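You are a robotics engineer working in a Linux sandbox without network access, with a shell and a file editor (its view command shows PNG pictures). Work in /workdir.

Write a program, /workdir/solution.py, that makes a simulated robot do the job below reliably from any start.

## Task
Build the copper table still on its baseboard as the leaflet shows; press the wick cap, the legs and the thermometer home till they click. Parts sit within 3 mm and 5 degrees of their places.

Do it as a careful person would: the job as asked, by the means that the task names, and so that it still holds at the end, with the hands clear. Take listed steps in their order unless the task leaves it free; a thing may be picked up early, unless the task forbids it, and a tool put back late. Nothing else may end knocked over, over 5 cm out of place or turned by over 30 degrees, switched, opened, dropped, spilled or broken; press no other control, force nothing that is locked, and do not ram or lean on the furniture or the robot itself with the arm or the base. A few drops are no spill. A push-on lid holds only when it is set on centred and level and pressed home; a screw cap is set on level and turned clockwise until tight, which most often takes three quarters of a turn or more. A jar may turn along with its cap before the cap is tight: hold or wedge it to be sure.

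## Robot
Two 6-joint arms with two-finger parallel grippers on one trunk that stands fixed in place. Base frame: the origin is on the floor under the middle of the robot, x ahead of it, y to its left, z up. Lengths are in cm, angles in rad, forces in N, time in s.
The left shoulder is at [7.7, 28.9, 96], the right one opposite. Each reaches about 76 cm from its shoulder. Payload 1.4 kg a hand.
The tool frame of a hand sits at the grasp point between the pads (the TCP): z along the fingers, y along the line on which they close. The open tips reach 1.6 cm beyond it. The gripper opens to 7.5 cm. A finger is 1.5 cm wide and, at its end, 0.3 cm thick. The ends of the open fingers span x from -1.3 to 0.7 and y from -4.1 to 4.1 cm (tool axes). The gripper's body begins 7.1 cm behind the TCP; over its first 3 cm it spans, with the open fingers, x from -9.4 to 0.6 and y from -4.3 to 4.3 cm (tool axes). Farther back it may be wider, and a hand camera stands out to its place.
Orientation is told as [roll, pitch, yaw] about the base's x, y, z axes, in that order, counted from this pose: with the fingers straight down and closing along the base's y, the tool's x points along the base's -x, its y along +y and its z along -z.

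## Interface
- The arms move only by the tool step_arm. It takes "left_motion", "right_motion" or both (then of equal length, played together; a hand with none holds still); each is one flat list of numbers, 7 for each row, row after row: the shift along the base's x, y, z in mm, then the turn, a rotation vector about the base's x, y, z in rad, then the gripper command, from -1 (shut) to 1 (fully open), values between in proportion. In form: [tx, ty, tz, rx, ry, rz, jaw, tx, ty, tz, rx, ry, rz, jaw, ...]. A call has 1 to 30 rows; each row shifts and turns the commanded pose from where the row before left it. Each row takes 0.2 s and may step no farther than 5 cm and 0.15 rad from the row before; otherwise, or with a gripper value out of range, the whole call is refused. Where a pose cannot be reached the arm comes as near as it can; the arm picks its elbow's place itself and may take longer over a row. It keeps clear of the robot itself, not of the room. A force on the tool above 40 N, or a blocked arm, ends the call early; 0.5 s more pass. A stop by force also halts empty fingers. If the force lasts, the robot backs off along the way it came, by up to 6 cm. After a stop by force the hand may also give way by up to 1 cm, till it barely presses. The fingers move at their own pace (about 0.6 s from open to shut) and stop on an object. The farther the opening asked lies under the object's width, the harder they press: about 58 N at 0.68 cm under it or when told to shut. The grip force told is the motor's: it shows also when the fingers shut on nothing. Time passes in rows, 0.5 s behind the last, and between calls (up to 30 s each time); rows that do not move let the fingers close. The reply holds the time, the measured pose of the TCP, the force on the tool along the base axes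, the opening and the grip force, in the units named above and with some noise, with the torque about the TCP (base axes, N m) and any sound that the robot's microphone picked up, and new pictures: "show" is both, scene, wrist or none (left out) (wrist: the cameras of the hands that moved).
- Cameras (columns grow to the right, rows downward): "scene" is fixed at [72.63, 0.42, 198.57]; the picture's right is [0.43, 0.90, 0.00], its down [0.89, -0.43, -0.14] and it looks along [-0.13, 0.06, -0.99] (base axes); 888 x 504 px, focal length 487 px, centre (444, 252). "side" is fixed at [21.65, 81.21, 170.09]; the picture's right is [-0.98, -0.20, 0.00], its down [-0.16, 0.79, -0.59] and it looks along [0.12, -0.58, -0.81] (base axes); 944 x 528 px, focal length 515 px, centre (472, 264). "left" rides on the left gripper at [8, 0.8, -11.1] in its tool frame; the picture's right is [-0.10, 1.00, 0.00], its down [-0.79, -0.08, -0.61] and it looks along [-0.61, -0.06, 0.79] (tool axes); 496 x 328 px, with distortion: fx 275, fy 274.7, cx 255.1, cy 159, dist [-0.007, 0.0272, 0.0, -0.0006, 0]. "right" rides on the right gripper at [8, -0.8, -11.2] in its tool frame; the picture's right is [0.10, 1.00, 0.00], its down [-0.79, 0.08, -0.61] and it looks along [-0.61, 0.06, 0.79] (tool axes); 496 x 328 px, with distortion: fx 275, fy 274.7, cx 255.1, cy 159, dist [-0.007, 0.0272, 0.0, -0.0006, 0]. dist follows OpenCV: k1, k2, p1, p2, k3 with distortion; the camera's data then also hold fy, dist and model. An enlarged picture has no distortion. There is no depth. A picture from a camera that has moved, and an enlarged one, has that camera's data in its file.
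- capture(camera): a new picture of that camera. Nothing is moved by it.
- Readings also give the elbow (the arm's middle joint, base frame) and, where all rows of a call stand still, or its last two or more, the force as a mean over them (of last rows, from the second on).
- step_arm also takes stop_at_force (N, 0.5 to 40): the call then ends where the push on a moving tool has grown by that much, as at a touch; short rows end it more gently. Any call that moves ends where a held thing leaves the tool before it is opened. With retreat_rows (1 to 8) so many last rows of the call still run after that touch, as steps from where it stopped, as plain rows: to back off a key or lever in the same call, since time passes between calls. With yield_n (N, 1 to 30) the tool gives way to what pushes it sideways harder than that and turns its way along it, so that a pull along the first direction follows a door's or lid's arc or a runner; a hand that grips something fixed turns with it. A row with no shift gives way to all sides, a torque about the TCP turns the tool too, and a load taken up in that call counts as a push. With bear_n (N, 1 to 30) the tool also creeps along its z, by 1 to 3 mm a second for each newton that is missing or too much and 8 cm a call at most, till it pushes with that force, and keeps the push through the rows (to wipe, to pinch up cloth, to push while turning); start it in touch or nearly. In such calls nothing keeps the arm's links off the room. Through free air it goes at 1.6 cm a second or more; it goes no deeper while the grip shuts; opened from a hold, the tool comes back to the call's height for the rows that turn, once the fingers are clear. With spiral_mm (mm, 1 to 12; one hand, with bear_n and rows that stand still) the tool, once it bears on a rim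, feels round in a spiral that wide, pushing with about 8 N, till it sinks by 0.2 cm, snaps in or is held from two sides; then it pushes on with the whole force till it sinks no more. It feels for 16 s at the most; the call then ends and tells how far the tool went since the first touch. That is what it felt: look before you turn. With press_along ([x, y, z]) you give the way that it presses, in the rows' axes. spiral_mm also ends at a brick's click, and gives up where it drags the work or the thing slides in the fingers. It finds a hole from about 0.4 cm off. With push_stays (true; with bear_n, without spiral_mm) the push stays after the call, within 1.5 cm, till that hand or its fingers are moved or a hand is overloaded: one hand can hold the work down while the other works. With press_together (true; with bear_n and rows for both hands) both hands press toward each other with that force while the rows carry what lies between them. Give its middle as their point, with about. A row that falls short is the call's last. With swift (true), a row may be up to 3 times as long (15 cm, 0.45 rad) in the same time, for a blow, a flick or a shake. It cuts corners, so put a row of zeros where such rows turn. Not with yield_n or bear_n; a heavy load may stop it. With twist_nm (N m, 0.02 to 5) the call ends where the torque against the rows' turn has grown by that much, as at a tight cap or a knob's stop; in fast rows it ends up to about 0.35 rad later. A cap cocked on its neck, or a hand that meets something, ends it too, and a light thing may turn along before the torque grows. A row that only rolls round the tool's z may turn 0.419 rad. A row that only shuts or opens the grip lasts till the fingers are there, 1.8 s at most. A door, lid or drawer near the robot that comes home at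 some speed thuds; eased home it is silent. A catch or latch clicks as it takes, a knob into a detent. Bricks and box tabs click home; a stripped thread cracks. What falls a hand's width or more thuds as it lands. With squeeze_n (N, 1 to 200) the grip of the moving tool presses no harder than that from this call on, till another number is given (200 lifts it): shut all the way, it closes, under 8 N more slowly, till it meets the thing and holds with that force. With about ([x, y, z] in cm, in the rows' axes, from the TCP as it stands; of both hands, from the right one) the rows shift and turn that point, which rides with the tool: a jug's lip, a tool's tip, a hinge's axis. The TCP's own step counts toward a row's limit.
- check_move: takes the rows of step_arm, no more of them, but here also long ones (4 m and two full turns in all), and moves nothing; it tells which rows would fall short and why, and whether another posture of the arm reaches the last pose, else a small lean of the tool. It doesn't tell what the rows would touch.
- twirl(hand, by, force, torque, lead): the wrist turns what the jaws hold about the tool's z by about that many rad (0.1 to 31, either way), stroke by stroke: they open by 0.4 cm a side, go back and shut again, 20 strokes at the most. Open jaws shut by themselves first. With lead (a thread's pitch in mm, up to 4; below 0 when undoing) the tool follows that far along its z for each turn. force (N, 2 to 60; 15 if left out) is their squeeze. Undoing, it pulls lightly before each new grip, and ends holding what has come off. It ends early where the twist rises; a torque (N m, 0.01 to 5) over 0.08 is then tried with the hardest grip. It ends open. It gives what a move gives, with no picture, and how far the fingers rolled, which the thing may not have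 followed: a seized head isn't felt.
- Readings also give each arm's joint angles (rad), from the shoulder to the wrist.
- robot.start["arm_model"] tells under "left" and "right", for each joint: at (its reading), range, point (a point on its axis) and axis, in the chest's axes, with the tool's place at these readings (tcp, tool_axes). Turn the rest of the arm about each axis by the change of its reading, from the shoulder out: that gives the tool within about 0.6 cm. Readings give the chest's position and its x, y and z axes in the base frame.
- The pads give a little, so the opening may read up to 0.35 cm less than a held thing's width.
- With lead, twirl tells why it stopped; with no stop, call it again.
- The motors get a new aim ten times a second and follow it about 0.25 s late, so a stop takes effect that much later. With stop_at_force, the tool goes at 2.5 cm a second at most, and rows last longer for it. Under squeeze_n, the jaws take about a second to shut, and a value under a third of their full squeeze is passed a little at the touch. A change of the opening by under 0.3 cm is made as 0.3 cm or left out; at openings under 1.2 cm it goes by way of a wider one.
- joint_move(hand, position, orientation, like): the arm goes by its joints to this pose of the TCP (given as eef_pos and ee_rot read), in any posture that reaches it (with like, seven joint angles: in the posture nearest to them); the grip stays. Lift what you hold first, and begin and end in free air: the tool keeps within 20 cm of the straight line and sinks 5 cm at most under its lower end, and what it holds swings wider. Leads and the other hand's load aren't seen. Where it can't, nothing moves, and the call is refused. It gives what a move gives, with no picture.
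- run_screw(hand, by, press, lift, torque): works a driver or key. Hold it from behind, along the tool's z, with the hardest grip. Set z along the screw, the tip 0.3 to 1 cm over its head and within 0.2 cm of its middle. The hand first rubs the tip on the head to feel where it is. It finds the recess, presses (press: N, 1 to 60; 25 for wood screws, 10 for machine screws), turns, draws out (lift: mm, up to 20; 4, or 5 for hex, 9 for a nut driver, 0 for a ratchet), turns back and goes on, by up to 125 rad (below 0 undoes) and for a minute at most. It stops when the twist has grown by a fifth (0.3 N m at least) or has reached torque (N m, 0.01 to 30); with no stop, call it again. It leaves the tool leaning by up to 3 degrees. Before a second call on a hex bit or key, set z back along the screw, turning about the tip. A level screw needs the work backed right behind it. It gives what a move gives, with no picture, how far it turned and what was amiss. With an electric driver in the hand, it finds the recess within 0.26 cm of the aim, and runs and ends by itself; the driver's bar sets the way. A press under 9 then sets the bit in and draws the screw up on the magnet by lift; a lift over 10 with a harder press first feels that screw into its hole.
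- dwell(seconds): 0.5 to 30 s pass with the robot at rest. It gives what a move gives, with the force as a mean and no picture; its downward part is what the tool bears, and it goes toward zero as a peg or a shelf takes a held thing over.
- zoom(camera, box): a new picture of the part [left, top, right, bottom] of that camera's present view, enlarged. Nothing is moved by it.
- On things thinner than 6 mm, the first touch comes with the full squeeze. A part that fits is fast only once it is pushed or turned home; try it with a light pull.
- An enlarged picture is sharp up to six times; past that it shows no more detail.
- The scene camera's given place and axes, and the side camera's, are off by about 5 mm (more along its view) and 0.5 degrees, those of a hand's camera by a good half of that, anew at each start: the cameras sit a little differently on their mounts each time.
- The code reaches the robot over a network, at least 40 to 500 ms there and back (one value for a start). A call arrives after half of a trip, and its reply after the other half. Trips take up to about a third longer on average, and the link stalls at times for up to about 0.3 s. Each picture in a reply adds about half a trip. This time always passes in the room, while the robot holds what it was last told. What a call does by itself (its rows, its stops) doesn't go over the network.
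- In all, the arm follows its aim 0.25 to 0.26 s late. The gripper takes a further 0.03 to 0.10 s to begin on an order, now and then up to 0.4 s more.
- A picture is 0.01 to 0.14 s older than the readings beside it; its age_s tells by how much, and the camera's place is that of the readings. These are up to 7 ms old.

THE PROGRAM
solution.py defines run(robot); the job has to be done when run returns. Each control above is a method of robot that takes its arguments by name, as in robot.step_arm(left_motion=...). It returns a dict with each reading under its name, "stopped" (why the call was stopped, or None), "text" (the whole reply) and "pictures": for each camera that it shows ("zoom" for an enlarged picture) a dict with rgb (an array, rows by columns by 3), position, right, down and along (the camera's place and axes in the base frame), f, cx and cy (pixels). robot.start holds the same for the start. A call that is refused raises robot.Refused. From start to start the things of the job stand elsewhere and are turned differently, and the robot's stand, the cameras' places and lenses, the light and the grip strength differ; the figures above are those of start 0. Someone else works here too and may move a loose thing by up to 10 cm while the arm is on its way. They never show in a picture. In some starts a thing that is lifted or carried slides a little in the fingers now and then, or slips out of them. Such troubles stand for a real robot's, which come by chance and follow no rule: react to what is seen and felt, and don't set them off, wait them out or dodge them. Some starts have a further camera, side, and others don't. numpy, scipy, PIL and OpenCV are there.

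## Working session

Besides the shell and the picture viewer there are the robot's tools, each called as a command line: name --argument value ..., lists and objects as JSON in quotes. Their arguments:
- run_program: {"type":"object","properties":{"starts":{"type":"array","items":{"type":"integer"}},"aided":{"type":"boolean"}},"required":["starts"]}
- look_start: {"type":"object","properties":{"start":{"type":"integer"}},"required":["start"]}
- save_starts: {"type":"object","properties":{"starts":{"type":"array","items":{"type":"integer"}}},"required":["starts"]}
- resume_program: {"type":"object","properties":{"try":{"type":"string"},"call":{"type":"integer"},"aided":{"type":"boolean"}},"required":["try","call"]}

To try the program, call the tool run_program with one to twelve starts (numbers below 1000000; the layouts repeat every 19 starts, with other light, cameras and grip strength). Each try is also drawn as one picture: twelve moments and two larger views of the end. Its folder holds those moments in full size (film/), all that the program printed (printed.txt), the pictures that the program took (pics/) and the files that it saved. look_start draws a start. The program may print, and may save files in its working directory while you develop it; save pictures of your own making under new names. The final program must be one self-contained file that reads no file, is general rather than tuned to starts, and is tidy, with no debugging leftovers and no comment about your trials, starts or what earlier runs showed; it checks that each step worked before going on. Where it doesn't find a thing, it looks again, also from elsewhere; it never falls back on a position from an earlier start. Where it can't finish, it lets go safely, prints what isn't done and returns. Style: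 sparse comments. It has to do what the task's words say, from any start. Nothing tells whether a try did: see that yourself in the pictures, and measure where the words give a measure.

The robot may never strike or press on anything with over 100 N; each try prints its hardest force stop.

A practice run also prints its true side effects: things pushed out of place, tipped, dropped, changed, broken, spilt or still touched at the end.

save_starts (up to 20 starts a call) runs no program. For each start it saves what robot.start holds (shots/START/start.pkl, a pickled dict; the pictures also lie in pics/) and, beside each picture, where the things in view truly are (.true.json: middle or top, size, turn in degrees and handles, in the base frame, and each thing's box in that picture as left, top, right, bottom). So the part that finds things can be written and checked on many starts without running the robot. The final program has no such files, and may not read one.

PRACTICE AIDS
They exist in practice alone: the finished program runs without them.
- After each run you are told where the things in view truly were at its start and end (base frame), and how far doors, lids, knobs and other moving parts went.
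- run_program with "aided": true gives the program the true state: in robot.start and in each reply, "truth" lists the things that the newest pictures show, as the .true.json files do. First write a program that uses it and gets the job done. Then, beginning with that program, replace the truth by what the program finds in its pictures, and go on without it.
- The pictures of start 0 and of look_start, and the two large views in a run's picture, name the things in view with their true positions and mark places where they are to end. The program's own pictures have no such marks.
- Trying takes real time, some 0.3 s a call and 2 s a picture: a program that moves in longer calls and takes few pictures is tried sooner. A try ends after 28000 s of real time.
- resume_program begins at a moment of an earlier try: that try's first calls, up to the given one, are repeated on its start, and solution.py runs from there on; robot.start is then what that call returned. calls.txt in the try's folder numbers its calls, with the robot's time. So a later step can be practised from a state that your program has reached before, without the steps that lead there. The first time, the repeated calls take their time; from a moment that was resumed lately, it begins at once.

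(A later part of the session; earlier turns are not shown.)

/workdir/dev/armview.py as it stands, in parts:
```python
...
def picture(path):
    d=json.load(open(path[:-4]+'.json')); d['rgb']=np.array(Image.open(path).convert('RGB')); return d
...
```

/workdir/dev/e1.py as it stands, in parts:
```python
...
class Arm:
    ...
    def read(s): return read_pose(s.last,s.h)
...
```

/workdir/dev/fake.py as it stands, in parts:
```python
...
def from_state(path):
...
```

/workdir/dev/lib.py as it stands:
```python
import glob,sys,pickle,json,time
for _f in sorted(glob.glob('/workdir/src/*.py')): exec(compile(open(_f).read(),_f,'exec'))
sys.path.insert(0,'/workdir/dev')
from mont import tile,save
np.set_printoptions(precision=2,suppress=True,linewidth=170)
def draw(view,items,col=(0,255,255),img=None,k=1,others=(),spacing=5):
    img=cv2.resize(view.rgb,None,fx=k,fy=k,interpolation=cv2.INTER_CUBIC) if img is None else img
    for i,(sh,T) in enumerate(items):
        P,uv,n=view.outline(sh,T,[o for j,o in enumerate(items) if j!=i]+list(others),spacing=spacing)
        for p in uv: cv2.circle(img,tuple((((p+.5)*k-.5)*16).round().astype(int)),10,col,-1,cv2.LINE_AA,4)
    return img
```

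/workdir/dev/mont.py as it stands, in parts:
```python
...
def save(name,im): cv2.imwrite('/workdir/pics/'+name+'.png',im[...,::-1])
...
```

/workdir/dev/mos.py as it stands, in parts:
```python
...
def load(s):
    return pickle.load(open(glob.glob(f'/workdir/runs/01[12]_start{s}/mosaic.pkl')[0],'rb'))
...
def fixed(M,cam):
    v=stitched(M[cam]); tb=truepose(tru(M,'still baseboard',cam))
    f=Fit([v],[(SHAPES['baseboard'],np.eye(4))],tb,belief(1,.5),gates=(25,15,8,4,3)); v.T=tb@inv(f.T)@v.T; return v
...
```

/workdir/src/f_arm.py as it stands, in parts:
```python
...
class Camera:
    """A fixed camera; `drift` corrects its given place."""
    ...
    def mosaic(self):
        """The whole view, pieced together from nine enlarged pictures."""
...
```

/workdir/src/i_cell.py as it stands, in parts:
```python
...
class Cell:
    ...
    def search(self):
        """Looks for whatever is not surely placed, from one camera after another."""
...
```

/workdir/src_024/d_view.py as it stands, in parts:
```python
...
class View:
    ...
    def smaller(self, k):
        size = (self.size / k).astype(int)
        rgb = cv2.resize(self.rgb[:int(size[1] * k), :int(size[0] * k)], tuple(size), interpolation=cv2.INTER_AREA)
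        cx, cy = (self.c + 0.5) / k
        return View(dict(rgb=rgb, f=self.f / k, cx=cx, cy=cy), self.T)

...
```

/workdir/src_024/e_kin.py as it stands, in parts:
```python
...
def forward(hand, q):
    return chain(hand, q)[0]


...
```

View /workdir/pics/m.jpg

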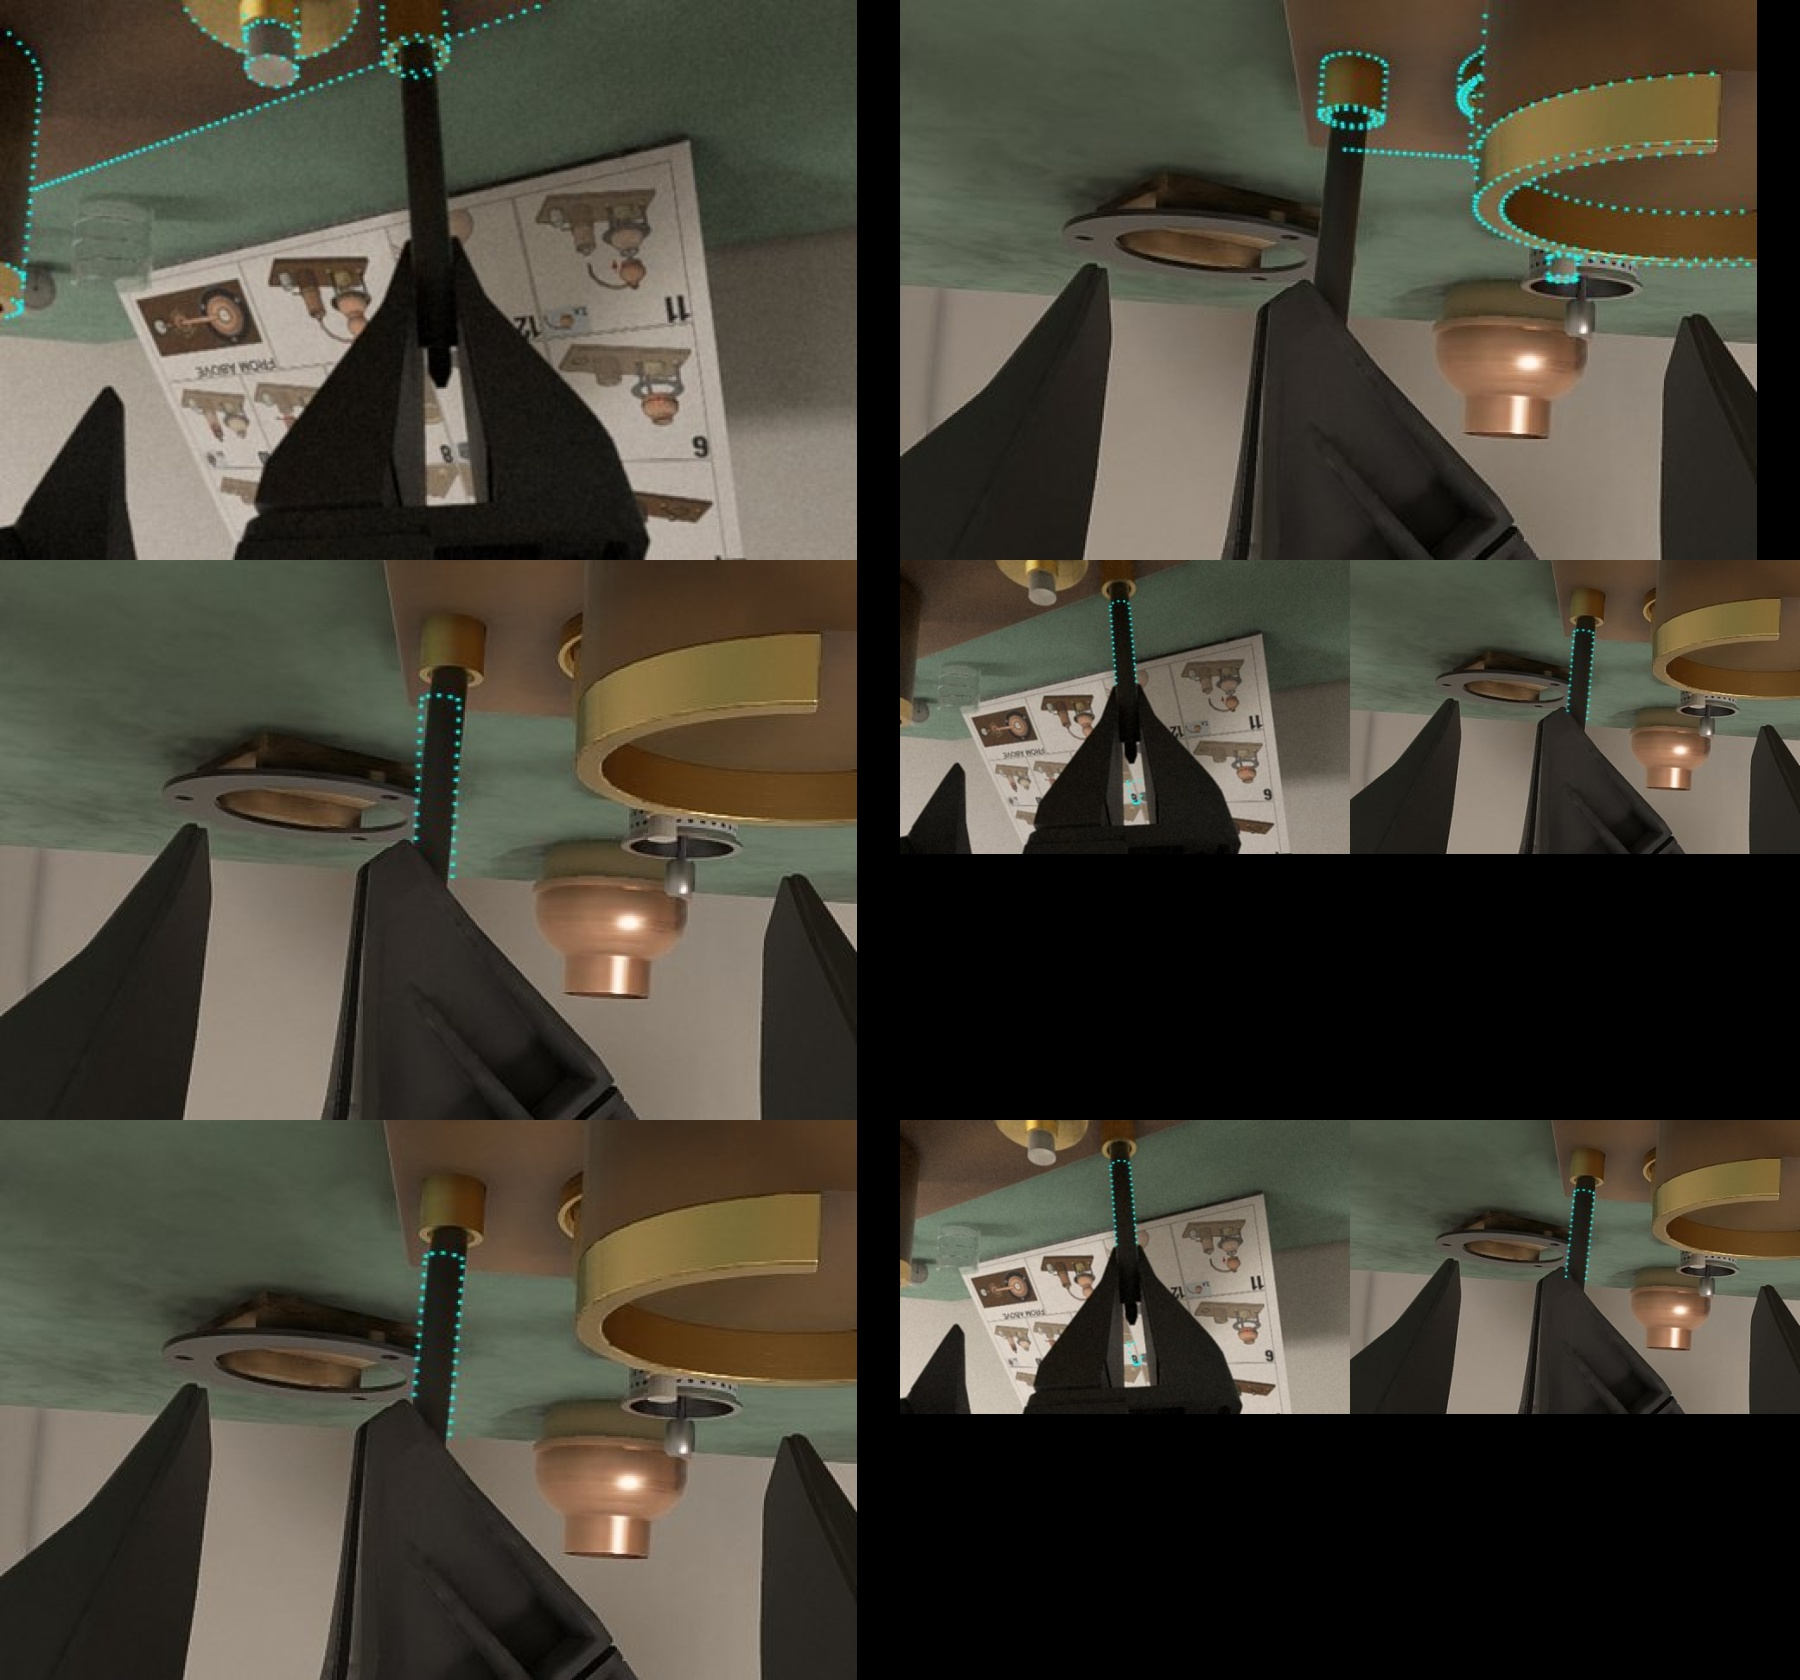

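```bash
cd /workdir; cat > /tmp/st.py <<'E'
import glob,re,numpy as np,collections
np.set_printoptions(precision=2,suppress=True,linewidth=200)
S=collections.defaultdict(list); G=collections.defaultdict(list)
for f in sorted(glob.glob('runs/02[145]_*/log.txt')):
    prev=''
    for l in open(f):
        m=re.search(r'seek#\d+ (\w+) (\w+) score ([\d.]+) n (\d+) strain ([\d.]+) \[(.*)\]',l)
        if m:
            v=np.array(m[6].split(),float)
            if m[1]=='spot' and 'choose' in prev: S[m[2]].append((float(m[3]),np.linalg.norm(v[:2]),v[2],f[5:16]))
            if m[1]=='gauge': G[m[2]].append((float(m[3]),np.linalg.norm(v[:3]),np.linalg.norm(v[3:]),f[5:16],l.split()[0],v))
        prev=l
for k,v in S.items(): print(k,'score',np.array(sorted(x[0] for x in v)),'\n    shift',np.array(sorted(x[1] for x in v)).round(0))
for k,v in G.items():
    print(k,'gauge score pct',np.percentile([x[0] for x in v],[0,2,10,50,90]),[(x[3],x[4],x[0],list(x[5])) for x in v if x[1]>4.5 or x[2]>6][:7].__repr__().replace('np.float64','').replace('(','').replace(')',''))
E
python3 /tmp/st.py; grep -c . runs/025_*/printed.txt; grep -h "MISHAP" runs/025_*/log.txt | cut -d']' -f2 | cut -c1-80 | sort | uniq -c
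```

```text
burner score [0.48 0.59 0.6  0.63 0.64 0.68 0.68 0.69 0.69 0.7  0.7  0.7  0.71 0.71 0.71 0.73 0.73 0.74 0.74 0.75] 
    shift [1. 1. 2. 2. 2. 2. 2. 2. 2. 2. 2. 3. 3. 3. 3. 3. 3. 4. 4. 7.]
cap score [0.01 0.62 0.65 0.66 0.69 0.7  0.72 0.73 0.73 0.73 0.74 0.74 0.74 0.75 0.75 0.76 0.77 0.77] 
    shift [0. 0. 1. 1. 1. 1. 1. 1. 1. 2. 2. 2. 2. 2. 3. 4. 5. 6.]
leg score [0.38 0.38 0.44 0.48 0.49 0.5  0.51 0.52 0.54 0.54 0.59 0.6  0.61 0.63 0.63 0.63 0.64 0.64 0.64 0.64 0.65 0.65 0.65 0.65 0.66 0.66 0.66 0.66 0.67 0.68 0.68 0.69 0.7  0.71 0.71 0.71 0.72 0.73 0.73
 0.73 0.74 0.74 0.75 0.75 0.76 0.76 0.78 0.79 0.81 0.84 0.86 0.87] 
    shift [0. 0. 1. 1. 1. 1. 1. 2. 2. 2. 2. 2. 2. 2. 2. 2. 3. 3. 3. 3. 3. 3. 3. 3. 3. 3. 3. 3. 3. 4. 4. 4. 4. 4. 4. 4. 4. 5. 5. 5. 5. 5. 5. 5. 5. 6. 6. 6. 7. 7. 8. 8.]
ring score [0.52 0.6  0.61 0.61 0.62 0.63 0.63 0.65 0.65 0.66 0.68 0.68 0.69 0.72 0.73 0.74 0.74] 
    shift [1. 1. 1. 1. 1. 1. 2. 2. 2. 3. 3. 4. 4. 4. 5. 6. 9.]
boiler score [0.15 0.17 0.17 0.23 0.28 0.6  0.65 0.65 0.66 0.69 0.69 0.69 0.7  0.7  0.71 0.72 0.73 0.73 0.73 0.75] 
    shift [1. 1. 1. 1. 1. 1. 1. 2. 3. 3. 3. 3. 3. 4. 4. 5. 6. 6. 6. 7.]
sieve score [0.03 0.3  0.58 0.62 0.63 0.64 0.66 0.68 0.7  0.7  0.71 0.74 0.75 0.75 0.76] 
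    shift [ 1.  1.  2.  2.  3.  3.  3.  4.  4.  4.  5.  5.  5.  9. 11.]
glass score [0.25 0.27 0.32 0.33 0.38 0.39 0.42 0.43 0.43 0.44 0.45 0.46 0.46 0.46 0.47 0.48] 
    shift [ 0.  1.  1.  2.  2.  2.  2.  3.  3.  3.  4.  4.  4.  4. 13. 14.]
cooler score [0.43 0.53 0.54 0.55 0.55 0.56 0.56 0.57 0.57 0.58 0.58 0.61 0.64 0.67 0.68 0.7 ] 
    shift [1. 1. 1. 1. 1. 1. 2. 2. 2. 2. 3. 3. 3. 3. 4. 4.]
coil score [0.25 0.57 0.57 0.57 0.6  0.6  0.61 0.61 0.61 0.62 0.66 0.69] 
    shift [ 1.  1.  2.  2.  2.  3.  3.  3.  3.  4.  4. 11.]
head score [0.42 0.49 0.49 0.52 0.56 0.59 0.62 0.64 0.65 0.66 0.69] 
    shift [0. 0. 1. 2. 2. 2. 3. 3. 4. 5. 6.]
thermometer score [0.02 0.03 0.08 0.37 0.43 0.44 0.44 0.45 0.48 0.51 0.52 0.52] 
    shift [1. 1. 2. 2. 2. 3. 3. 3. 4. 4. 5. 8.]
burner gauge score pct [0.12 0.45 0.53 0.61 0.68] ['025_start45', '[120', 0.12, [-2.9, -0.3, -6.4, -0.2, -2.2, -0.0]]
cap gauge score pct [0.45 0.5  0.53 0.58 0.68] ['024_start41', '[149', 0.64, [5.7, -1.0, 0.1, 0.4, 0.9, -0.0]]
leg gauge score pct [0.32 0.47 0.53 0.62 0.74] ['021_start43', '[159', 0.67, [-3.1, -3.5, 1.2, 1.4, -1.1, 0.0], '021_start47', '[172', 0.78, [0.1, -0.3, -5.0, -0.2, -0.7, 0.0], '024_start38', '[180', 0.74, [-3.2, 0.6, 3.2, -0.6, -0.6, 0.1], '024_start41', '[293', 0.58, [-3.9, -4.0, 0.2, 1.0, -1.0, 0.0], '024_start41', '[352', 0.59, [-3.8, -3.8, -0.8, 1.2, -1.2, 0.1], '024_start44', '[270', 0.63, [-4.0, -2.8, -0.8, -2.1, 3.1, 0.0], '024_start44', '[316', 0.53, [-3.3, -4.1, 0.5, -1.5, 1.0, 0.1]]
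ring gauge score pct [0.46 0.53 0.6  0.65 0.7 ] []
boiler gauge score pct [0.3  0.34 0.37 0.46 0.69] ['024_start50', '[375', 0.62, [-8.2, -4.5, 0.5, 2.5, -3.7, -0.0]]
sieve gauge score pct [0.34 0.36 0.42 0.56 0.65] ['024_start50', '[438', 0.59, [-4.5, 3.0, 2.2, 0.8, 1.3, -0.1]]
glass gauge score pct [0.18 0.28 0.31 0.37 0.42] ['025_start52', '[529', 0.18, [-9.3, 6.7, -0.6, -0.6, -3.7, 0.2]]
cooler gauge score pct [0.09 0.17 0.45 0.55 0.59] ['021_start43', '[506', 0.61, [-0.6, -0.5, -4.7, -2.1, -1.4, 0.8], '021_start43', '[733', 0.57, [-0.5, -0.6, -5.5, 0.2, -1.1, -0.0], '021_start43', '[863', 0.54, [-0.1, 0.3, -7.1, 1.2, -0.5, -0.0], '021_start43', '[1103', 0.56, [0.0, 0.3, -5.8, 1.5, -1.7, -0.0], '024_start38', '[599', 0.66, [-0.9, -1.2, -6.8, -0.2, 0.2, 2.6], '025_start46', '[491', 0.18, [-7.9, 4.4, 3.9, 8.1, 16.8, -1.6], '025_start46', '[501', 0.17, [-7.8, 4.3, 5.9, 8.3, 17.6, -1.5]]
coil gauge score pct [0.34 0.37 0.43 0.57 0.67] ['024_start38', '[645', 0.45, [1.2, 3.4, 6.0, 0.9, 13.8, -10.7]]
head gauge score pct [0.41 0.46 0.49 0.55 0.71] []
thermometer gauge score pct [0.08 0.32 0.37 0.55 0.69] []
runs/025_start42/printed.txt:9
runs/025_start45/printed.txt:11
runs/025_start46/printed.txt:9
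runs/025_start48/printed.txt:4
runs/025_start49/printed.txt:9
runs/025_start52/printed.txt:3
runs/025_start54/printed.txt:2
runs/025_start55/printed.txt:4
      1  MISHAP a pose is out of the left arm's reach
      6  MISHAP neither hand can bring the glass to its place
      7  MISHAP the boiler is not where it was
      1  MISHAP the burner is not seen in the fingers
      8  MISHAP the cooler is not seen in the fingers
      1  MISHAP the glass is not seen in the fingers
      1  MISHAP the left arm was stopped: stopped in row 3 (left hand): the arm was bloc
      1  MISHAP the left arm was stopped: stopped in row 3 (left hand): the force on the
      1  MISHAP the left arm was stopped: stopped in row 4 (left hand): the held thing l
      1  MISHAP the left arm was stopped: stopped in row 5 (left hand): the held thing l
      1  MISHAP the left arm was stopped: stopped in row 6 (left hand): the held thing l
      1  MISHAP the left hand does not get to the glass
      2  MISHAP the leg does not go in
      1  MISHAP the thermometer is not seen in the fingers
      8  MISHAP the thermometer is not where it was
      1  MISHAP there is no place to set the burner down
      1  MISHAP there is no place to set the leg down
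```

```bash
cd /workdir; cat dev/mos.py; grep -n "MISHAP\|find\|STEP therm" runs/025_start42/log.txt | sed -n 14,40p | cut -c1-170; sed -n '1,14p' runs/025_start42/calls.txt | cut -c1-150; grep -n capture runs/025_start{42,45,49}/calls.txt | cut -c1-100; ls runs/025_start42/pics | head -34 | tr '\n' ' '
```

```text
exec(open('/workdir/dev/lib.py').read())
def dec(p): return {**p,'rgb':cv2.imdecode(p['rgb'],1)}
def load(s):
    return pickle.load(open(glob.glob(f'/workdir/runs/01[12]_start{s}/mosaic.pkl')[0],'rb'))
def stitched(pics):
    full=dec(pics[0]); k=3
    rgb=cv2.resize(full['rgb'],None,fx=k,fy=k,interpolation=cv2.INTER_CUBIC)
    for p in pics[1:]:
        p=dec(p); x,y=round(full['cx']*k-p['cx']),round(full['cy']*k-p['cy']); h,w=p['rgb'].shape[:2]
        rgb[y:y+h,x:x+w]=p['rgb']
    return View({**full,'rgb':rgb,'f':full['f']*k,'cx':full['cx']*k,'cy':full['cy']*k})
def truepose(t): return pose([*t['centre'][:2],t['foot_top_z'][0]],rot(EZ*t['yaw']*DEG))
def tru(M,name,cam='scene'): return [t for t in M[cam+'truth'] if t['name']==name][0]
def fixed(M,cam):
    v=stitched(M[cam]); tb=truepose(tru(M,'still baseboard',cam))
    f=Fit([v],[(SHAPES['baseboard'],np.eye(4))],tb,belief(1,.5),gates=(25,15,8,4,3)); v.T=tb@inv(f.T)@v.T; return v
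def crop(v,c,r,size=330,items=(),others=()):
    uv=v.project(np.array(c,float)); k=size/2/(r*v.f/norm(np.array(c)-v.eye))
    M=np.array([[k,0,size/2-uv[0]*k],[0,k,size/2-uv[1]*k]])
    w=View(dict(rgb=cv2.warpAffine(v.rgb,M,(size,size),flags=cv2.INTER_CUBIC),f=v.f*k,cx=(v.c[0]-uv[0])*k+size/2+.5,cy=(v.c[1]-uv[1])*k+size/2+.5),v.T)
    return draw(w,items,others=others,spacing=7)
15:[12 8s]   find rest scene sure 0.58 [48.46 30.56 74.9   1.  ]
1004:[839 1411s] STEP thermometer 0 real 2604 cpu 472 mem 296
1009:[842 1426s] MISHAP the thermometer is not where it was
1013:[858 1438s]   find thermometer scene sure 0.4 [ 24.3  -13.87  76.21  -0.2 ]
1014:[858 1438s] STEP thermometer 1 real 2659 cpu 497 mem 297
1019:[860 1470s] MISHAP the thermometer is not where it was
1023:[875 1475s]   find thermometer scene sure 0.39 [ 24.3  -13.91  76.21  -0.2 ]
1024:[875 1475s] STEP thermometer 2 real 2715 cpu 522 mem 297
1029:[877 1512s] MISHAP the thermometer is not where it was
1033:[892 1516s]   find thermometer scene sure 0.4 [ 24.66 -16.05  75.01   0.24]
1034:[892 1516s] STEP thermometer 3 real 2778 cpu 551 mem 297
1038:[894 1546s] MISHAP the thermometer is not where it was
1042:[909 1551s]   find thermometer scene sure 0.36 [ 24.63 -16.06  75.01   0.26]
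1043:[909 1551s] STEP thermometer 4 real 2828 cpu 574 mem 297
1047:[912 1585s] MISHAP the thermometer is not where it was
1051:[928 1594s]   find thermometer scene sure 0.38 [21.66 31.49 75.02  0.22]
1052:[928 1594s] STEP thermometer 5 real 2890 cpu 598 mem 297
1056:[930 1625s] MISHAP the thermometer is not where it was
1060:[945 1630s]   find thermometer scene sure 0.42 [ 24.75 -16.52  75.02   0.24]
1061:[945 1630s] STEP thermometer 6 real 2941 cpu 620 mem 297
1066:[947 1666s] MISHAP the thermometer is not where it was
1070:[962 1670s]   find thermometer scene sure 0.37 [ 24.79 -16.51  75.02   0.24]
1071:[962 1670s] STEP thermometer 7 real 3001 cpu 648 mem 297
1076:[964 1701s] MISHAP the thermometer is not where it was
1 3.7 s step_arm
2 7.8 s step_arm
3 8.0 s capture
4 8.3 s zoom
5 8.6 s zoom
6 8.9 s zoom
7 9.3 s zoom
8 9.6 s zoom
9 9.9 s zoom
10 10.2 s zoom
11 10.5 s zoom
12 10.9 s zoom
13 45.8 s step_arm
14 46.0 s zoom
runs/025_start42/calls.txt:3:3 8.0 s capture
runs/025_start42/calls.txt:849:849 1441.6 s capture
runs/025_start42/calls.txt:866:866 1478.6 s capture
runs/025_start42/calls.txt:883:883 1520.2 s capture
runs/025_start42/calls.txt:900:900 1554.3 s capture
runs/025_start42/calls.txt:919:919 1598.2 s capture
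runs/025_start42/calls.txt:936:936 1633.7 s capture
runs/025_start42/calls.txt:953:953 1674.7 s capture
runs/025_start45/calls.txt:3:3 7.7 s capture
runs/025_start45/calls.txt:14:14 40.5 s capture
runs/025_start45/calls.txt:60:60 149.0 s capture
runs/025_start45/calls.txt:71:71 157.0 s capture
runs/025_start45/calls.txt:82:82 192.1 s capture
runs/025_start45/calls.txt:85:85 203.5 s capture
runs/025_start45/calls.txt:88:88 221.4 s capture
runs/025_start45/calls.txt:92:92 239.0 s capture
runs/025_start45/calls.txt:96:96 261.0 s capture
runs/025_start45/calls.txt:100:100 276.6 s capture
runs/025_start45/calls.txt:103:103 296.6 s capture
runs/025_start45/calls.txt:106:106 312.8 s capture
runs/025_start45/calls.txt:109:109 328.7 s capture
runs/025_start45/calls.txt:130:130 376.0 s capture
runs/025_start45/calls.txt:596:596 1109.6 s capture
runs/025_start45/calls.txt:625:625 1180.7 s capture
runs/025_start49/calls.txt:3:3 7.6 s capture
runs/025_start49/calls.txt:340:340 594.6 s capture
runs/025_start49/calls.txt:356:356 609.0 s capture
runs/025_start49/calls.txt:372:372 623.3 s capture
runs/025_start49/calls.txt:388:388 637.2 s capture
runs/025_start49/calls.txt:405:405 652.2 s capture
runs/025_start49/calls.txt:421:421 665.9 s capture
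runs/025_start49/calls.txt:437:437 679.7 s capture
000_left.json 000_left.png 000_right.json 000_right.png 000_scene.json 000_scene.png 000_side.json 000_side.png 004_scene.json 004_scene.png 005_zoom.json 005_zoom.png 006_zoom.json 006_zoom.png 007_zoom.json 007_zoom.png 008_zoom.json 008_zoom.png 009_zoom.json 009_zoom.png 010_zoom.json 010_zoom.png 011_zoom.json 011_zoom.png 012_zoom.json 012_zoom.png 013_zoom.json 013_zoom.png 016_zoom.json 016_zoom.png 018_zoom.json 018_zoom.png 021_zoom.json 021_zoom.png 
```

```bash
cd /workdir; cat > dev/replay.py <<'E'
exec(open('/workdir/dev/armview.py').read())
def served(run,call):
    """a robot whose pictures are those from the given call on"""
    class Rb:
        Refused=Exception; n=call
        def nxt(s,**k):
            s.n+=1; f=glob.glob('/workdir/runs/%s/pics/%03d_*.png'%(run,s.n))[0]
            return dict(text='',pictures={os.path.basename(f)[:-4].split('_')[1]:picture(f)})
        capture=zoom=nxt
    return Rb()
def mosaic_at(run,call,camera):
    old=camera.link.robot; camera.link.robot=served(run,call); v=camera.mosaic(); camera.link.robot=old; return v
def state(run,call):
    j=from_state('runs/%s/state%d.pkl'%(run,call)); st=pickle.load(open('/workdir/runs/%s/state%d.pkl'%(run,call),'rb'))
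    j.link.start=dict(pictures={n:picture(f) for n in ('scene','side') for f in glob.glob('/workdir/runs/%s/pics/000_%s.png'%(run,n))})
    j.fixed=[Camera(j.link,n) for n in j.link.start['pictures']]
    for c,d in zip(j.fixed,st[3]): c.drift=d
    for a in j.arms:
        T=forward(a.name,PARK[a.name]); j.link.readings[a.name+'_eef_pos']=T[:3,3]; j.link.readings[a.name+'_ee_rot']=Rotation.from_matrix(T[:3,:3]@DOWN).as_euler('xyz')
    return j
E
cat > /tmp/c1.py <<'E'
exec(open('/workdir/dev/replay.py').read())
ims=[]
for run,st,call in (('025_start42',858,849),('025_start49',None,340),('025_start45',None,625)):
    st=st or min(int(f.split('state')[1][:-4]) for f in glob.glob('runs/%s/state*'%run) if int(f.split('state')[1][:-4])>call)
    j=state(run,st); c=j.fixed[0]; a,b=mosaic_at(run,3,c),mosaic_at(run,call,c)
    A,B=(np.log(cv2.GaussianBlur(v.smaller(1.7).rgb.astype(np.float32),(0,0),1)+8) for v in (a,b))
    d=B-A; print(run,np.median(d,(0,1)),np.percentile(norm(d-np.median(d,(0,1)),axis=2),[50,90,99]))
    d=norm(d-np.median(d,(0,1)),axis=2)
    ims.append(np.hstack([b.smaller(1.7).rgb[50:750,300:1300],np.dstack([np.uint8(np.clip(d*600,0,255))]*3)[50:750,300:1300]]))
save('chg',cv2.resize(np.vstack(ims),None,fx=.85,fy=.85,interpolation=cv2.INTER_AREA))
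E
python3 /tmp/c1.py; sed -n 30,75p runs/025_start45/log.txt | grep -v trim | cut -c1-220
```

```text
[50 136s]     seek#13 calibrate baseboard score 0.81 n 663 strain 0.1 [ 0.3 -1.7  0.1 -0.  -0.   0.1]
[55 145s]   glance leaf 0.73 base 0.73 bloc 0.84 ring 0.67 boil 0.69 head 0.63 **cool 0.00 siev 0.76 burn 0.59 cap 0.79 coil 0.45 ther 0.53 leg 0.56 leg 0.52 leg 0.54 glas 0.43 rest 0.49
[55 145s] CAL 0.2 [ 0.4 -0.7  0. ] [] [-0.54  0.34 -0.07 -2.89  0.2  -1.59] [-0.48  0.53 -0.21 -1.46 -0.15 -0.85]
[58 145s]   glance leaf 0.73 base 0.73 bloc 0.84 ring 0.68 boil 0.68 head 0.64 **cool 0.00 siev 0.76 burn 0.59 cap 0.79 coil 0.45 ther 0.53 leg 0.56 leg 0.52 leg 0.54 glas 0.42 rest 0.49
[59 145s]     seek#14 register baseboard score 0.76 n 853 strain 1.0 [ 1.9 -0.7 -6.7 -0.2 -0.1 -0.1]
[69 145s]   find cooler scene UNSURE 0.66 [ 40.51 -44.52  77.85   1.  ]
[70 145s]     seek#15 register baseboard score 0.64 n 767 strain 0.0 [-0.   0.1  0.1 -0.  -0.   0. ]
[80 145s]   find cooler side UNSURE 0.66 [ 40.51 -44.52  77.85   1.  ]
[82 192s]   find cooler right UNSURE 0.59 [ 40.7  -44.99  77.76   1.  ]
[85 203s]   find cooler left UNSURE 0.59 [ 40.7  -44.99  77.76   1.  ]
[88 221s]   find cooler left UNSURE 0.5 [40.6  44.96 79.49  0.01]
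[92 239s]   find cooler right UNSURE 0.5 [40.6  44.96 79.49  0.01]
[96 261s]   find cooler right UNSURE 0.66 [ 39.47 -46.07  77.82   1.  ]
[100 276s]   find cooler left UNSURE 0.66 [ 39.47 -46.07  77.82   1.  ]
[103 296s]   find cooler left UNSURE 0.66 [ 39.47 -46.07  77.82   1.  ]
[106 313s]   find cooler right UNSURE 0.66 [ 39.47 -46.07  77.82   1.  ]
[109 329s]   find cooler right UNSURE 0.66 [ 39.47 -46.07  77.82   1.  ]
[110 340s] STEP burner 1 real 743 cpu 223 mem 318
[110 340s]   detour head inf None
[110 340s]   detour head inf None
[110 340s]   detour thermometer 5.33 [ 36.  -31.   75.8]
[110 340s]   detour thermometer 5.37 [ 39.  -34.   75.8]
[110 340s]   choose burner 0.24 left lean 16 z 2.0
[112 353s]     seek#16 spot burner score 0.68 n 263 strain 7.4 [ 2.1  1.5 -3.1  0.5  0.1  0. ]
[115 357s]     seek#17 spot burner score 0.68 n 302 strain 0.3 [ 0.4 -0.3 -0.1  0.1  0.2  0. ]
[120 365s]     seek#18 gauge burner score 0.12 n 283 strain 13.0 [-2.9 -0.3 -6.4 -0.2 -2.2 -0. ]
[120 365s]   !! take the burner is not seen in the fingers
[120 365s] MISHAP the burner is not seen in the fingers
[121 366s]    step | stopped in row 1 (left hand): the held thing left the tool; the commanded pose is now the measured one / stopped in row 1 (left hand): the held thing left the tool; the commanded pose is now the meas
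[121 366s]   recovered [(0.0, 'burner'), (7.5, None)]
[125 370s]   glance leaf 0.80 base 0.76 bloc 0.88 ring 0.71 boil 0.68 head 0.67 cool 0.65 siev 0.75 burn 0.59 cap 0.79 coil 0.57 ther 0.53 leg 0.53 leg 0.54 leg 0.54 glas 0.45 rest 0.51
[125 370s] STEP burner 2 real 780 cpu 234 mem 318
[125 370s] MISHAP there is no place to set the burner down
[125 370s]   recovered [(0.0, None), (7.5, None)]
[128 370s]   glance leaf 0.80 base 0.76 bloc 0.87 ring 0.71 boil 0.67 head 0.67 cool 0.65 siev 0.76 **burn 0.59 cap 0.79 coil 0.57 ther 0.53 leg 0.54 leg 0.54 leg 0.54 glas 0.45 rest 0.51
[129 370s]     seek#19 register baseboard score 0.76 n 854 strain 0.1 [ 0.1 -0.  -0.3 -0.1 -0.  -0. ]
[139 370s]   find burner scene sure 0.65 [38.5  26.51 75.78  1.  ]
[139 370s] STEP burner 3 real 801 cpu 240 mem 322
[139 370s]   detour head inf None
[139 370s]   detour head inf None
[139 370s]   detour thermometer 5.33 [ 36.  -31.   75.8]
[139 370s]   detour thermometer 5.37 [ 39.  -34.   75.8]
[139 370s]   choose burner 0.27 left lean 16 z 2.0Traceback (most recent call last):
  File "/tmp/c1.py", line 5, in <module>
    j=state(run,st); c=j.fixed[0]; a,b=mosaic_at(run,3,c),mosaic_at(run,call,c)
                                                          ~~~~~~~~~^^^^^^^^^^^^
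  File "<string>", line 12, in mosaic_at
  File "/workdir/src/f_arm.py", line 60, in mosaic
    whole = self.whole()
  File "/workdir/src/f_arm.py", line 55, in whole
    pic = self.link.call("capture", camera=self.name)["pictures"][self.name]
          ~~~~~~~~~~~~~~~~~~~~~~~~~~~~~~~~~~~~~~~~~~~~~~~~~~~~~~~^^^^^^^^^^^
KeyError: 'scene'
```

View /workdir/pics/chg.png

```text
The path /workdir/pics/chg.png does not exist. Please provide a valid path.
```

```bash
cd /workdir; ls runs/025_start{42,45,49}/pics/*_scene.png | cut -d/ -f2,4 | tr '\n' ' '; sed -n 338,342p runs/025_start49/calls.txt; sed -n 847,852p runs/025_start42/calls.txt
```

```text
025_start42/000_scene.png 025_start42/004_scene.png 025_start42/1009_scene.png 025_start42/905_scene.png 025_start42/922_scene.png 025_start42/939_scene.png 025_start42/956_scene.png 025_start42/975_scene.png 025_start42/992_scene.png 025_start45/000_scene.png 025_start45/004_scene.png 025_start45/071_scene.png 025_start45/153_scene.png 025_start45/639_scene.png 025_start45/669_scene.png 025_start49/000_scene.png 025_start49/004_scene.png 025_start49/380_scene.png 025_start49/396_scene.png 025_start49/412_scene.png 025_start49/428_scene.png 025_start49/445_scene.png 025_start49/461_scene.png 025_start49/477_scene.png 338 592.7 s zoom
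339 593.7 s zoom
340 594.6 s capture
341 594.8 s zoom
342 595.0 s zoom
847 1439.5 s zoom
848 1440.3 s zoom
849 1441.6 s capture
850 1441.9 s zoom
851 1442.2 s zoom
852 1442.5 s zoom
```

```bash
cd /workdir; sed -i "s/for run,st,call in .*/for run,st,call in (('025_start42',858,904),('025_start49',350,379),('025_start45',620,668)):/; s/    st=st or min(\(.*\)>call)/    st=min(\1>=st)/" /tmp/c1.py; python3 /tmp/c1.py
```

```text
025_start42 [-0. -0. -0.] [0.01 0.14 1.07]
025_start49 [0. 0. 0.] [0.01 0.07 0.86]
025_start45 [-0. -0. -0.] [0.01 0.05 0.93]
```

View /workdir/pics/chg.png

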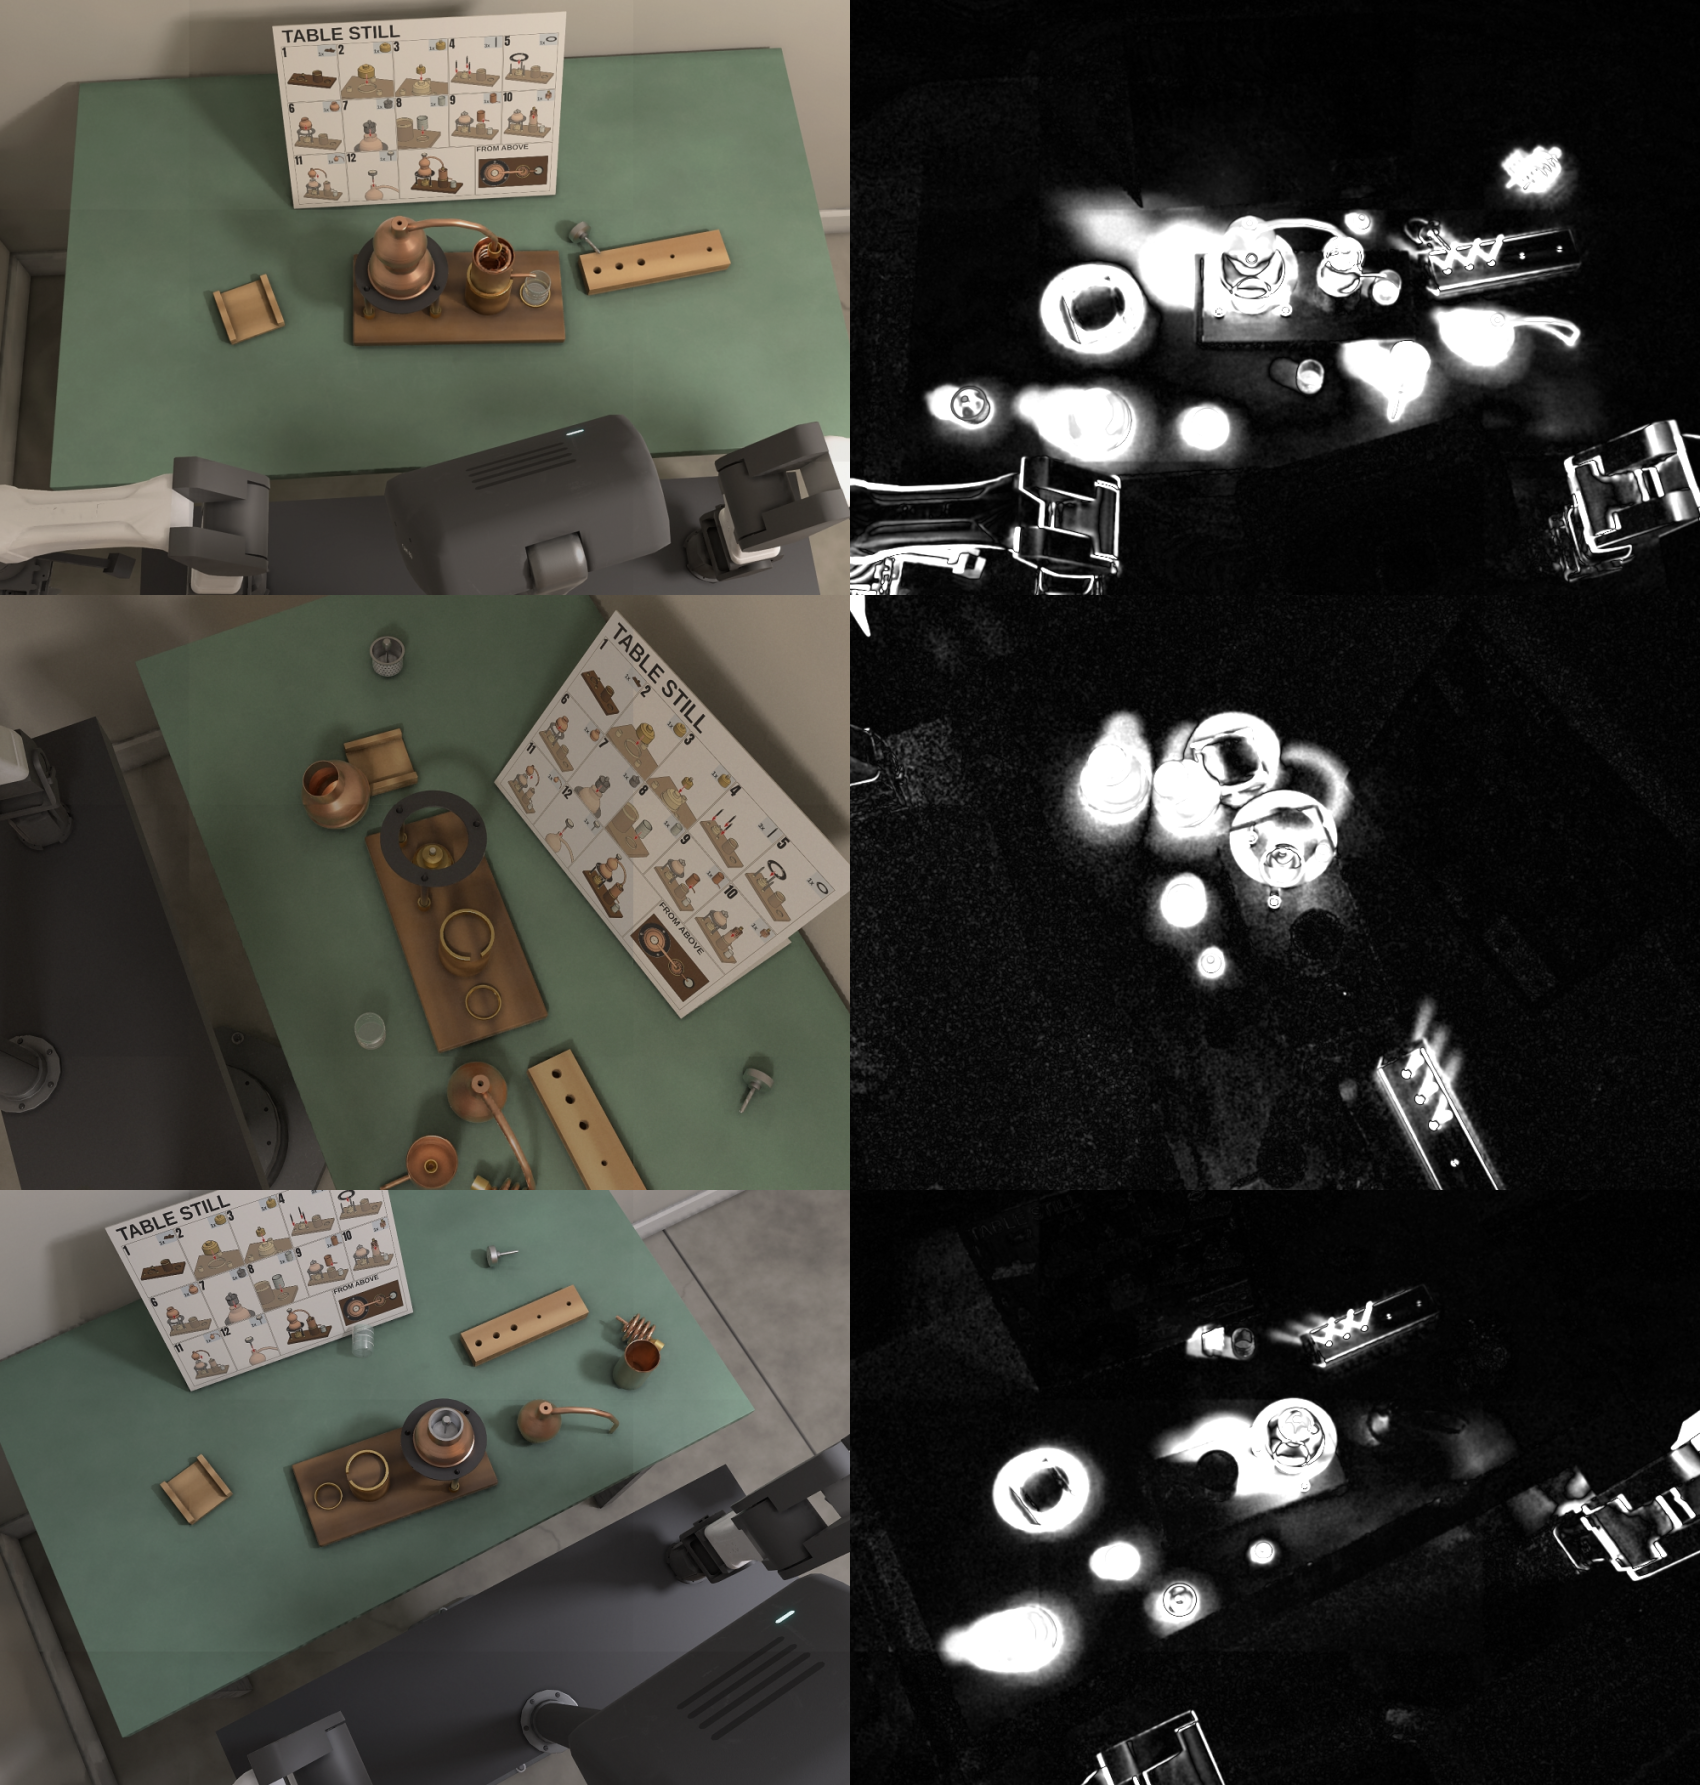

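```bash
cd /workdir; cat > /tmp/db.py <<'E'
import pickle,glob,numpy as np
np.set_printoptions(precision=1,suppress=True,linewidth=200)
FR=np.array([2.2, 11, 4.2, 2.8, 2.8, 2.8])*1e-3
for f in sorted(glob.glob('runs/02[45]_*/rec.pkl')):
    rec=[r for r in pickle.load(open(f,'rb')) if r['tag']=='send' and 'raw1' in r]
    for h in ('left','right'):
        out=[[] for _ in range(6)]; stuck=np.zeros(6); same=[[] for _ in range(6)]
        for r in rec:
            if r['hand']!=h or 'trim' not in r['who']: continue
            lead1=r['aims'][-1]-r['raw1']; moved=r['raw1']-r['raw0']; ask=r['aims'][-1]-r['raw0']
            for j in range(6):
                if abs(ask[j])>FR[j]+0.0005 and abs(abs(r['lead0'][j])-FR[j])<1e-5:
                    if r['lead0'][j]*ask[j]<0:
                        if moved[j]*np.sign(ask[j])>0.001: out[j].append(abs(lead1[j]-r['lead0'][j])/2*1e3)
                        else: stuck[j]+=1
                    else: same[j].append((lead1[j]-r['lead0'][j])*np.sign(ask[j])*1e3)
        print(f[5:16],h[0],'band',np.array([np.median(o) if o else np.nan for o in out]),'sd',np.array([np.std(o) if o else np.nan for o in out]),'n',[len(o) for o in out][:3],'stuck',stuck[:3],'same',np.array([np.median(o) if o else np.nan for o in same]))
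E
python3 /tmp/db.py 2>/dev/null
```

```text
024_start38 l band [ 1.9 12.8  2.3  3.2  3.7  3.3] sd [0.  0.  0.7 2.  0.8 0.9] n [1, 1, 2] stuck [0. 0. 0.] same [ 0.3 -1.4 -2.5 -1.3  0.2  0.2]
024_start38 r band [nan nan 5.9 6.9 2.2 3.7] sd [nan nan 3.4 3.2 0.8 0.6] n [0, 0, 5] stuck [0. 0. 0.] same [-0.2 -2.5 -2.7 -2.1  0.6  0.8]
024_start39 l band [nan nan 3.7 2.4 3.5 4. ] sd [nan nan 0.  2.1 1.5 1.1] n [0, 0, 1] stuck [0. 0. 0.] same [ 0.1 -0.4 -3.  -1.   0.6  0.1]
024_start39 r band [3.1 9.2 2.7 2.7 2.9 2.5] sd [0.4 0.  2.2 2.4 2.7 1.3] n [2, 1, 3] stuck [0. 0. 0.] same [-0.7  1.8  0.9  0.8 -0.3  1.3]
024_start41 l band [ nan 14.2  6.7  4.7  3.7  4.5] sd [nan 2.9 4.9 2.9 2.7 1.6] n [0, 5, 8] stuck [0. 0. 0.] same [-0.  -0.9 -1.3 -0.3 -0.4 -1. ]
024_start41 r band [ 4.  14.4  7.3  4.2  4.   3.3] sd [0.6 3.3 2.5 3.1 2.1 1.7] n [2, 4, 6] stuck [0. 0. 0.] same [ 0.4 -0.5 -1.5 -1.4  0.   0.6]
024_start44 l band [0.  nan 1.5 5.3 0.5 3.4] sd [0.  nan 2.  2.1 0.1 1.4] n [1, 0, 3] stuck [0. 0. 0.] same [-0.9  0.5 -2.2 -3.1 -0.   0.8]
024_start44 r band [nan nan 6.1 4.1 4.7 2.6] sd [nan nan 2.9 2.1 2.1 1.5] n [0, 0, 4] stuck [0. 0. 0.] same [ 0.7 -0.1  1.8 -2.9  1.2 -1.2]
024_start50 l band [ 3.9 13.8  3.4  3.3  4.2  2.8] sd [0.  2.  2.3 1.5 2.1 0.9] n [1, 3, 4] stuck [0. 0. 1.] same [ 0.1 -0.7  0.2  0.6  1.2 -0.8]
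024_start50 r band [nan 9.6 4.6 4.  3.4 4.2] sd [nan 0.1 3.9 5.  1.  1.8] n [0, 2, 2] stuck [0. 0. 0.] same [-0.8 -0.2 -1.3  1.7 -1.7  1.4]
024_start51 l band [ nan 11.8  4.   3.1  3.6  4.1] sd [nan 2.  1.8 2.4 1.8 1.7] n [0, 3, 7] stuck [0. 0. 1.] same [-0.1 -0.9 -2.3 -2.4 -0.5 -0.4]
024_start51 r band [ nan 11.5  6.6  2.4  1.9  3. ] sd [nan 1.2 4.5 3.6 2.4 1.2] n [0, 3, 3] stuck [0. 0. 1.] same [-0.1  0.3 -0.7  1.8  0.4 -0.1]
025_start42 l band [nan 8.  5.5 2.5 2.3 3.6] sd [nan 4.3 2.  0.8 0.9 1.6] n [0, 4, 2] stuck [0. 0. 0.] same [ 0.6 -2.1 -2.5 -0.6 -4.8 -1.8]
025_start42 r band [ 2.8 12.4  4.2  2.3  5.1  3.9] sd [1.1 1.2 1.7 2.5 1.9 1.6] n [4, 3, 2] stuck [0. 0. 0.] same [ 0.1 -0.8 -1.6 -1.5  0.8 -0.2]
025_start45 l band [1.4 nan 4.4 1.7 3.6 2.8] sd [0.  nan 0.  0.4 0.2 0.7] n [1, 0, 1] stuck [0. 0. 0.] same [ 0.8 -0.8 -1.5 -2.1  0.8  0.2]
025_start45 r band [nan nan 2.9 3.1 3.1 2.2] sd [nan nan 0.  2.4 1.5 1. ] n [0, 0, 1] stuck [0. 0. 0.] same [-1.  -0.5  0.2  0.6  1.  -4.1]
025_start46 l band [ nan 10.7  0.7  2.8  2.7  3.1] sd [nan 4.9 2.3 1.7 1.7 1.2] n [0, 5, 3] stuck [0. 0. 0.] same [ 0.8 -0.9 -1.8 -4.3  1.2 -0.8]
025_start46 r band [nan nan nan 2.  3.7 3.7] sd [nan nan nan 0.8 1.1 0.6] n [0, 0, 0] stuck [0. 0. 0.] same [-1.2 -1.3  0.9  0.9 -1.2 -1.1]
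025_start48 l band [ 1.3 10.5  7.   4.7  3.1  2.8] sd [0.  2.6 3.2 2.9 1.7 1.5] n [1, 9, 11] stuck [0. 0. 0.] same [-0.2 -0.2 -0.5 -1.6  0.2 -1.9]
025_start48 r band [nan nan 2.7 2.3 4.9 3.8] sd [nan nan 3.7 2.4 1.5 1. ] n [0, 0, 3] stuck [0. 0. 0.] same [-0.9 -0.2 -0.6  3.5 -0.2  0.4]
025_start49 l band [1.7 6.  6.7 4.8 3.3 2.5] sd [1.3 2.8 0.  3.  0.  0.2] n [2, 4, 1] stuck [0. 0. 0.] same [-0.5 -1.5  0.2 -2.9  1.2  0.3]
025_start49 r band [nan nan 4.2 2.5 3.1 2.9] sd [nan nan 3.5 4.1 0.  0. ] n [0, 0, 2] stuck [0. 0. 0.] same [-0.9 -4.2 -0.8 -0.4 -0.5  0.3]
025_start52 l band [ nan 11.1  7.   5.9  2.8  2.3] sd [nan 3.1 4.1 3.3 0.9 1.2] n [0, 4, 5] stuck [0. 0. 0.] same [-0.2 -1.6 -1.4 -1.4  0.   0.4]
025_start52 r band [2.2 9.4 1.6 3.7 1.7 3.4] sd [1.  3.1 2.6 2.  2.1 1.1] n [5, 14, 10] stuck [0. 0. 0.] same [ 0.4 -0.5  0.2  0.3  0.6  0.6]
025_start54 l band [ nan 11.6  1.   1.2  2.9  2.5] sd [nan 2.7 1.4 2.2 1.2 2. ] n [0, 5, 3] stuck [0. 0. 0.] same [-0.  -0.5 -1.5 -0.8 -0.   0.1]
025_start54 r band [ nan 10.9  1.6  3.9  3.   3.6] sd [nan 0.  0.  2.2 1.4 1.5] n [0, 1, 1] stuck [0. 0. 0.] same [ 0.2 -1.5 -0.1 -1.6  0.5  0.1]
025_start55 l band [ 4.7 10.8  5.5  4.6  3.   3.1] sd [0.  2.3 2.2 2.7 2.5 0.9] n [1, 5, 6] stuck [0. 0. 0.] same [-1.   0.  -1.6  0.3 -0.3 -0.5]
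025_start55 r band [ 6.  13.2  2.7  2.9  7.7  4.6] sd [0.  2.7 1.9 1.5 1.9 1.9] n [1, 2, 2] stuck [0. 0. 0.] same [-0.8 -2.1 -1.3  1.8  1.1  0.7]
```

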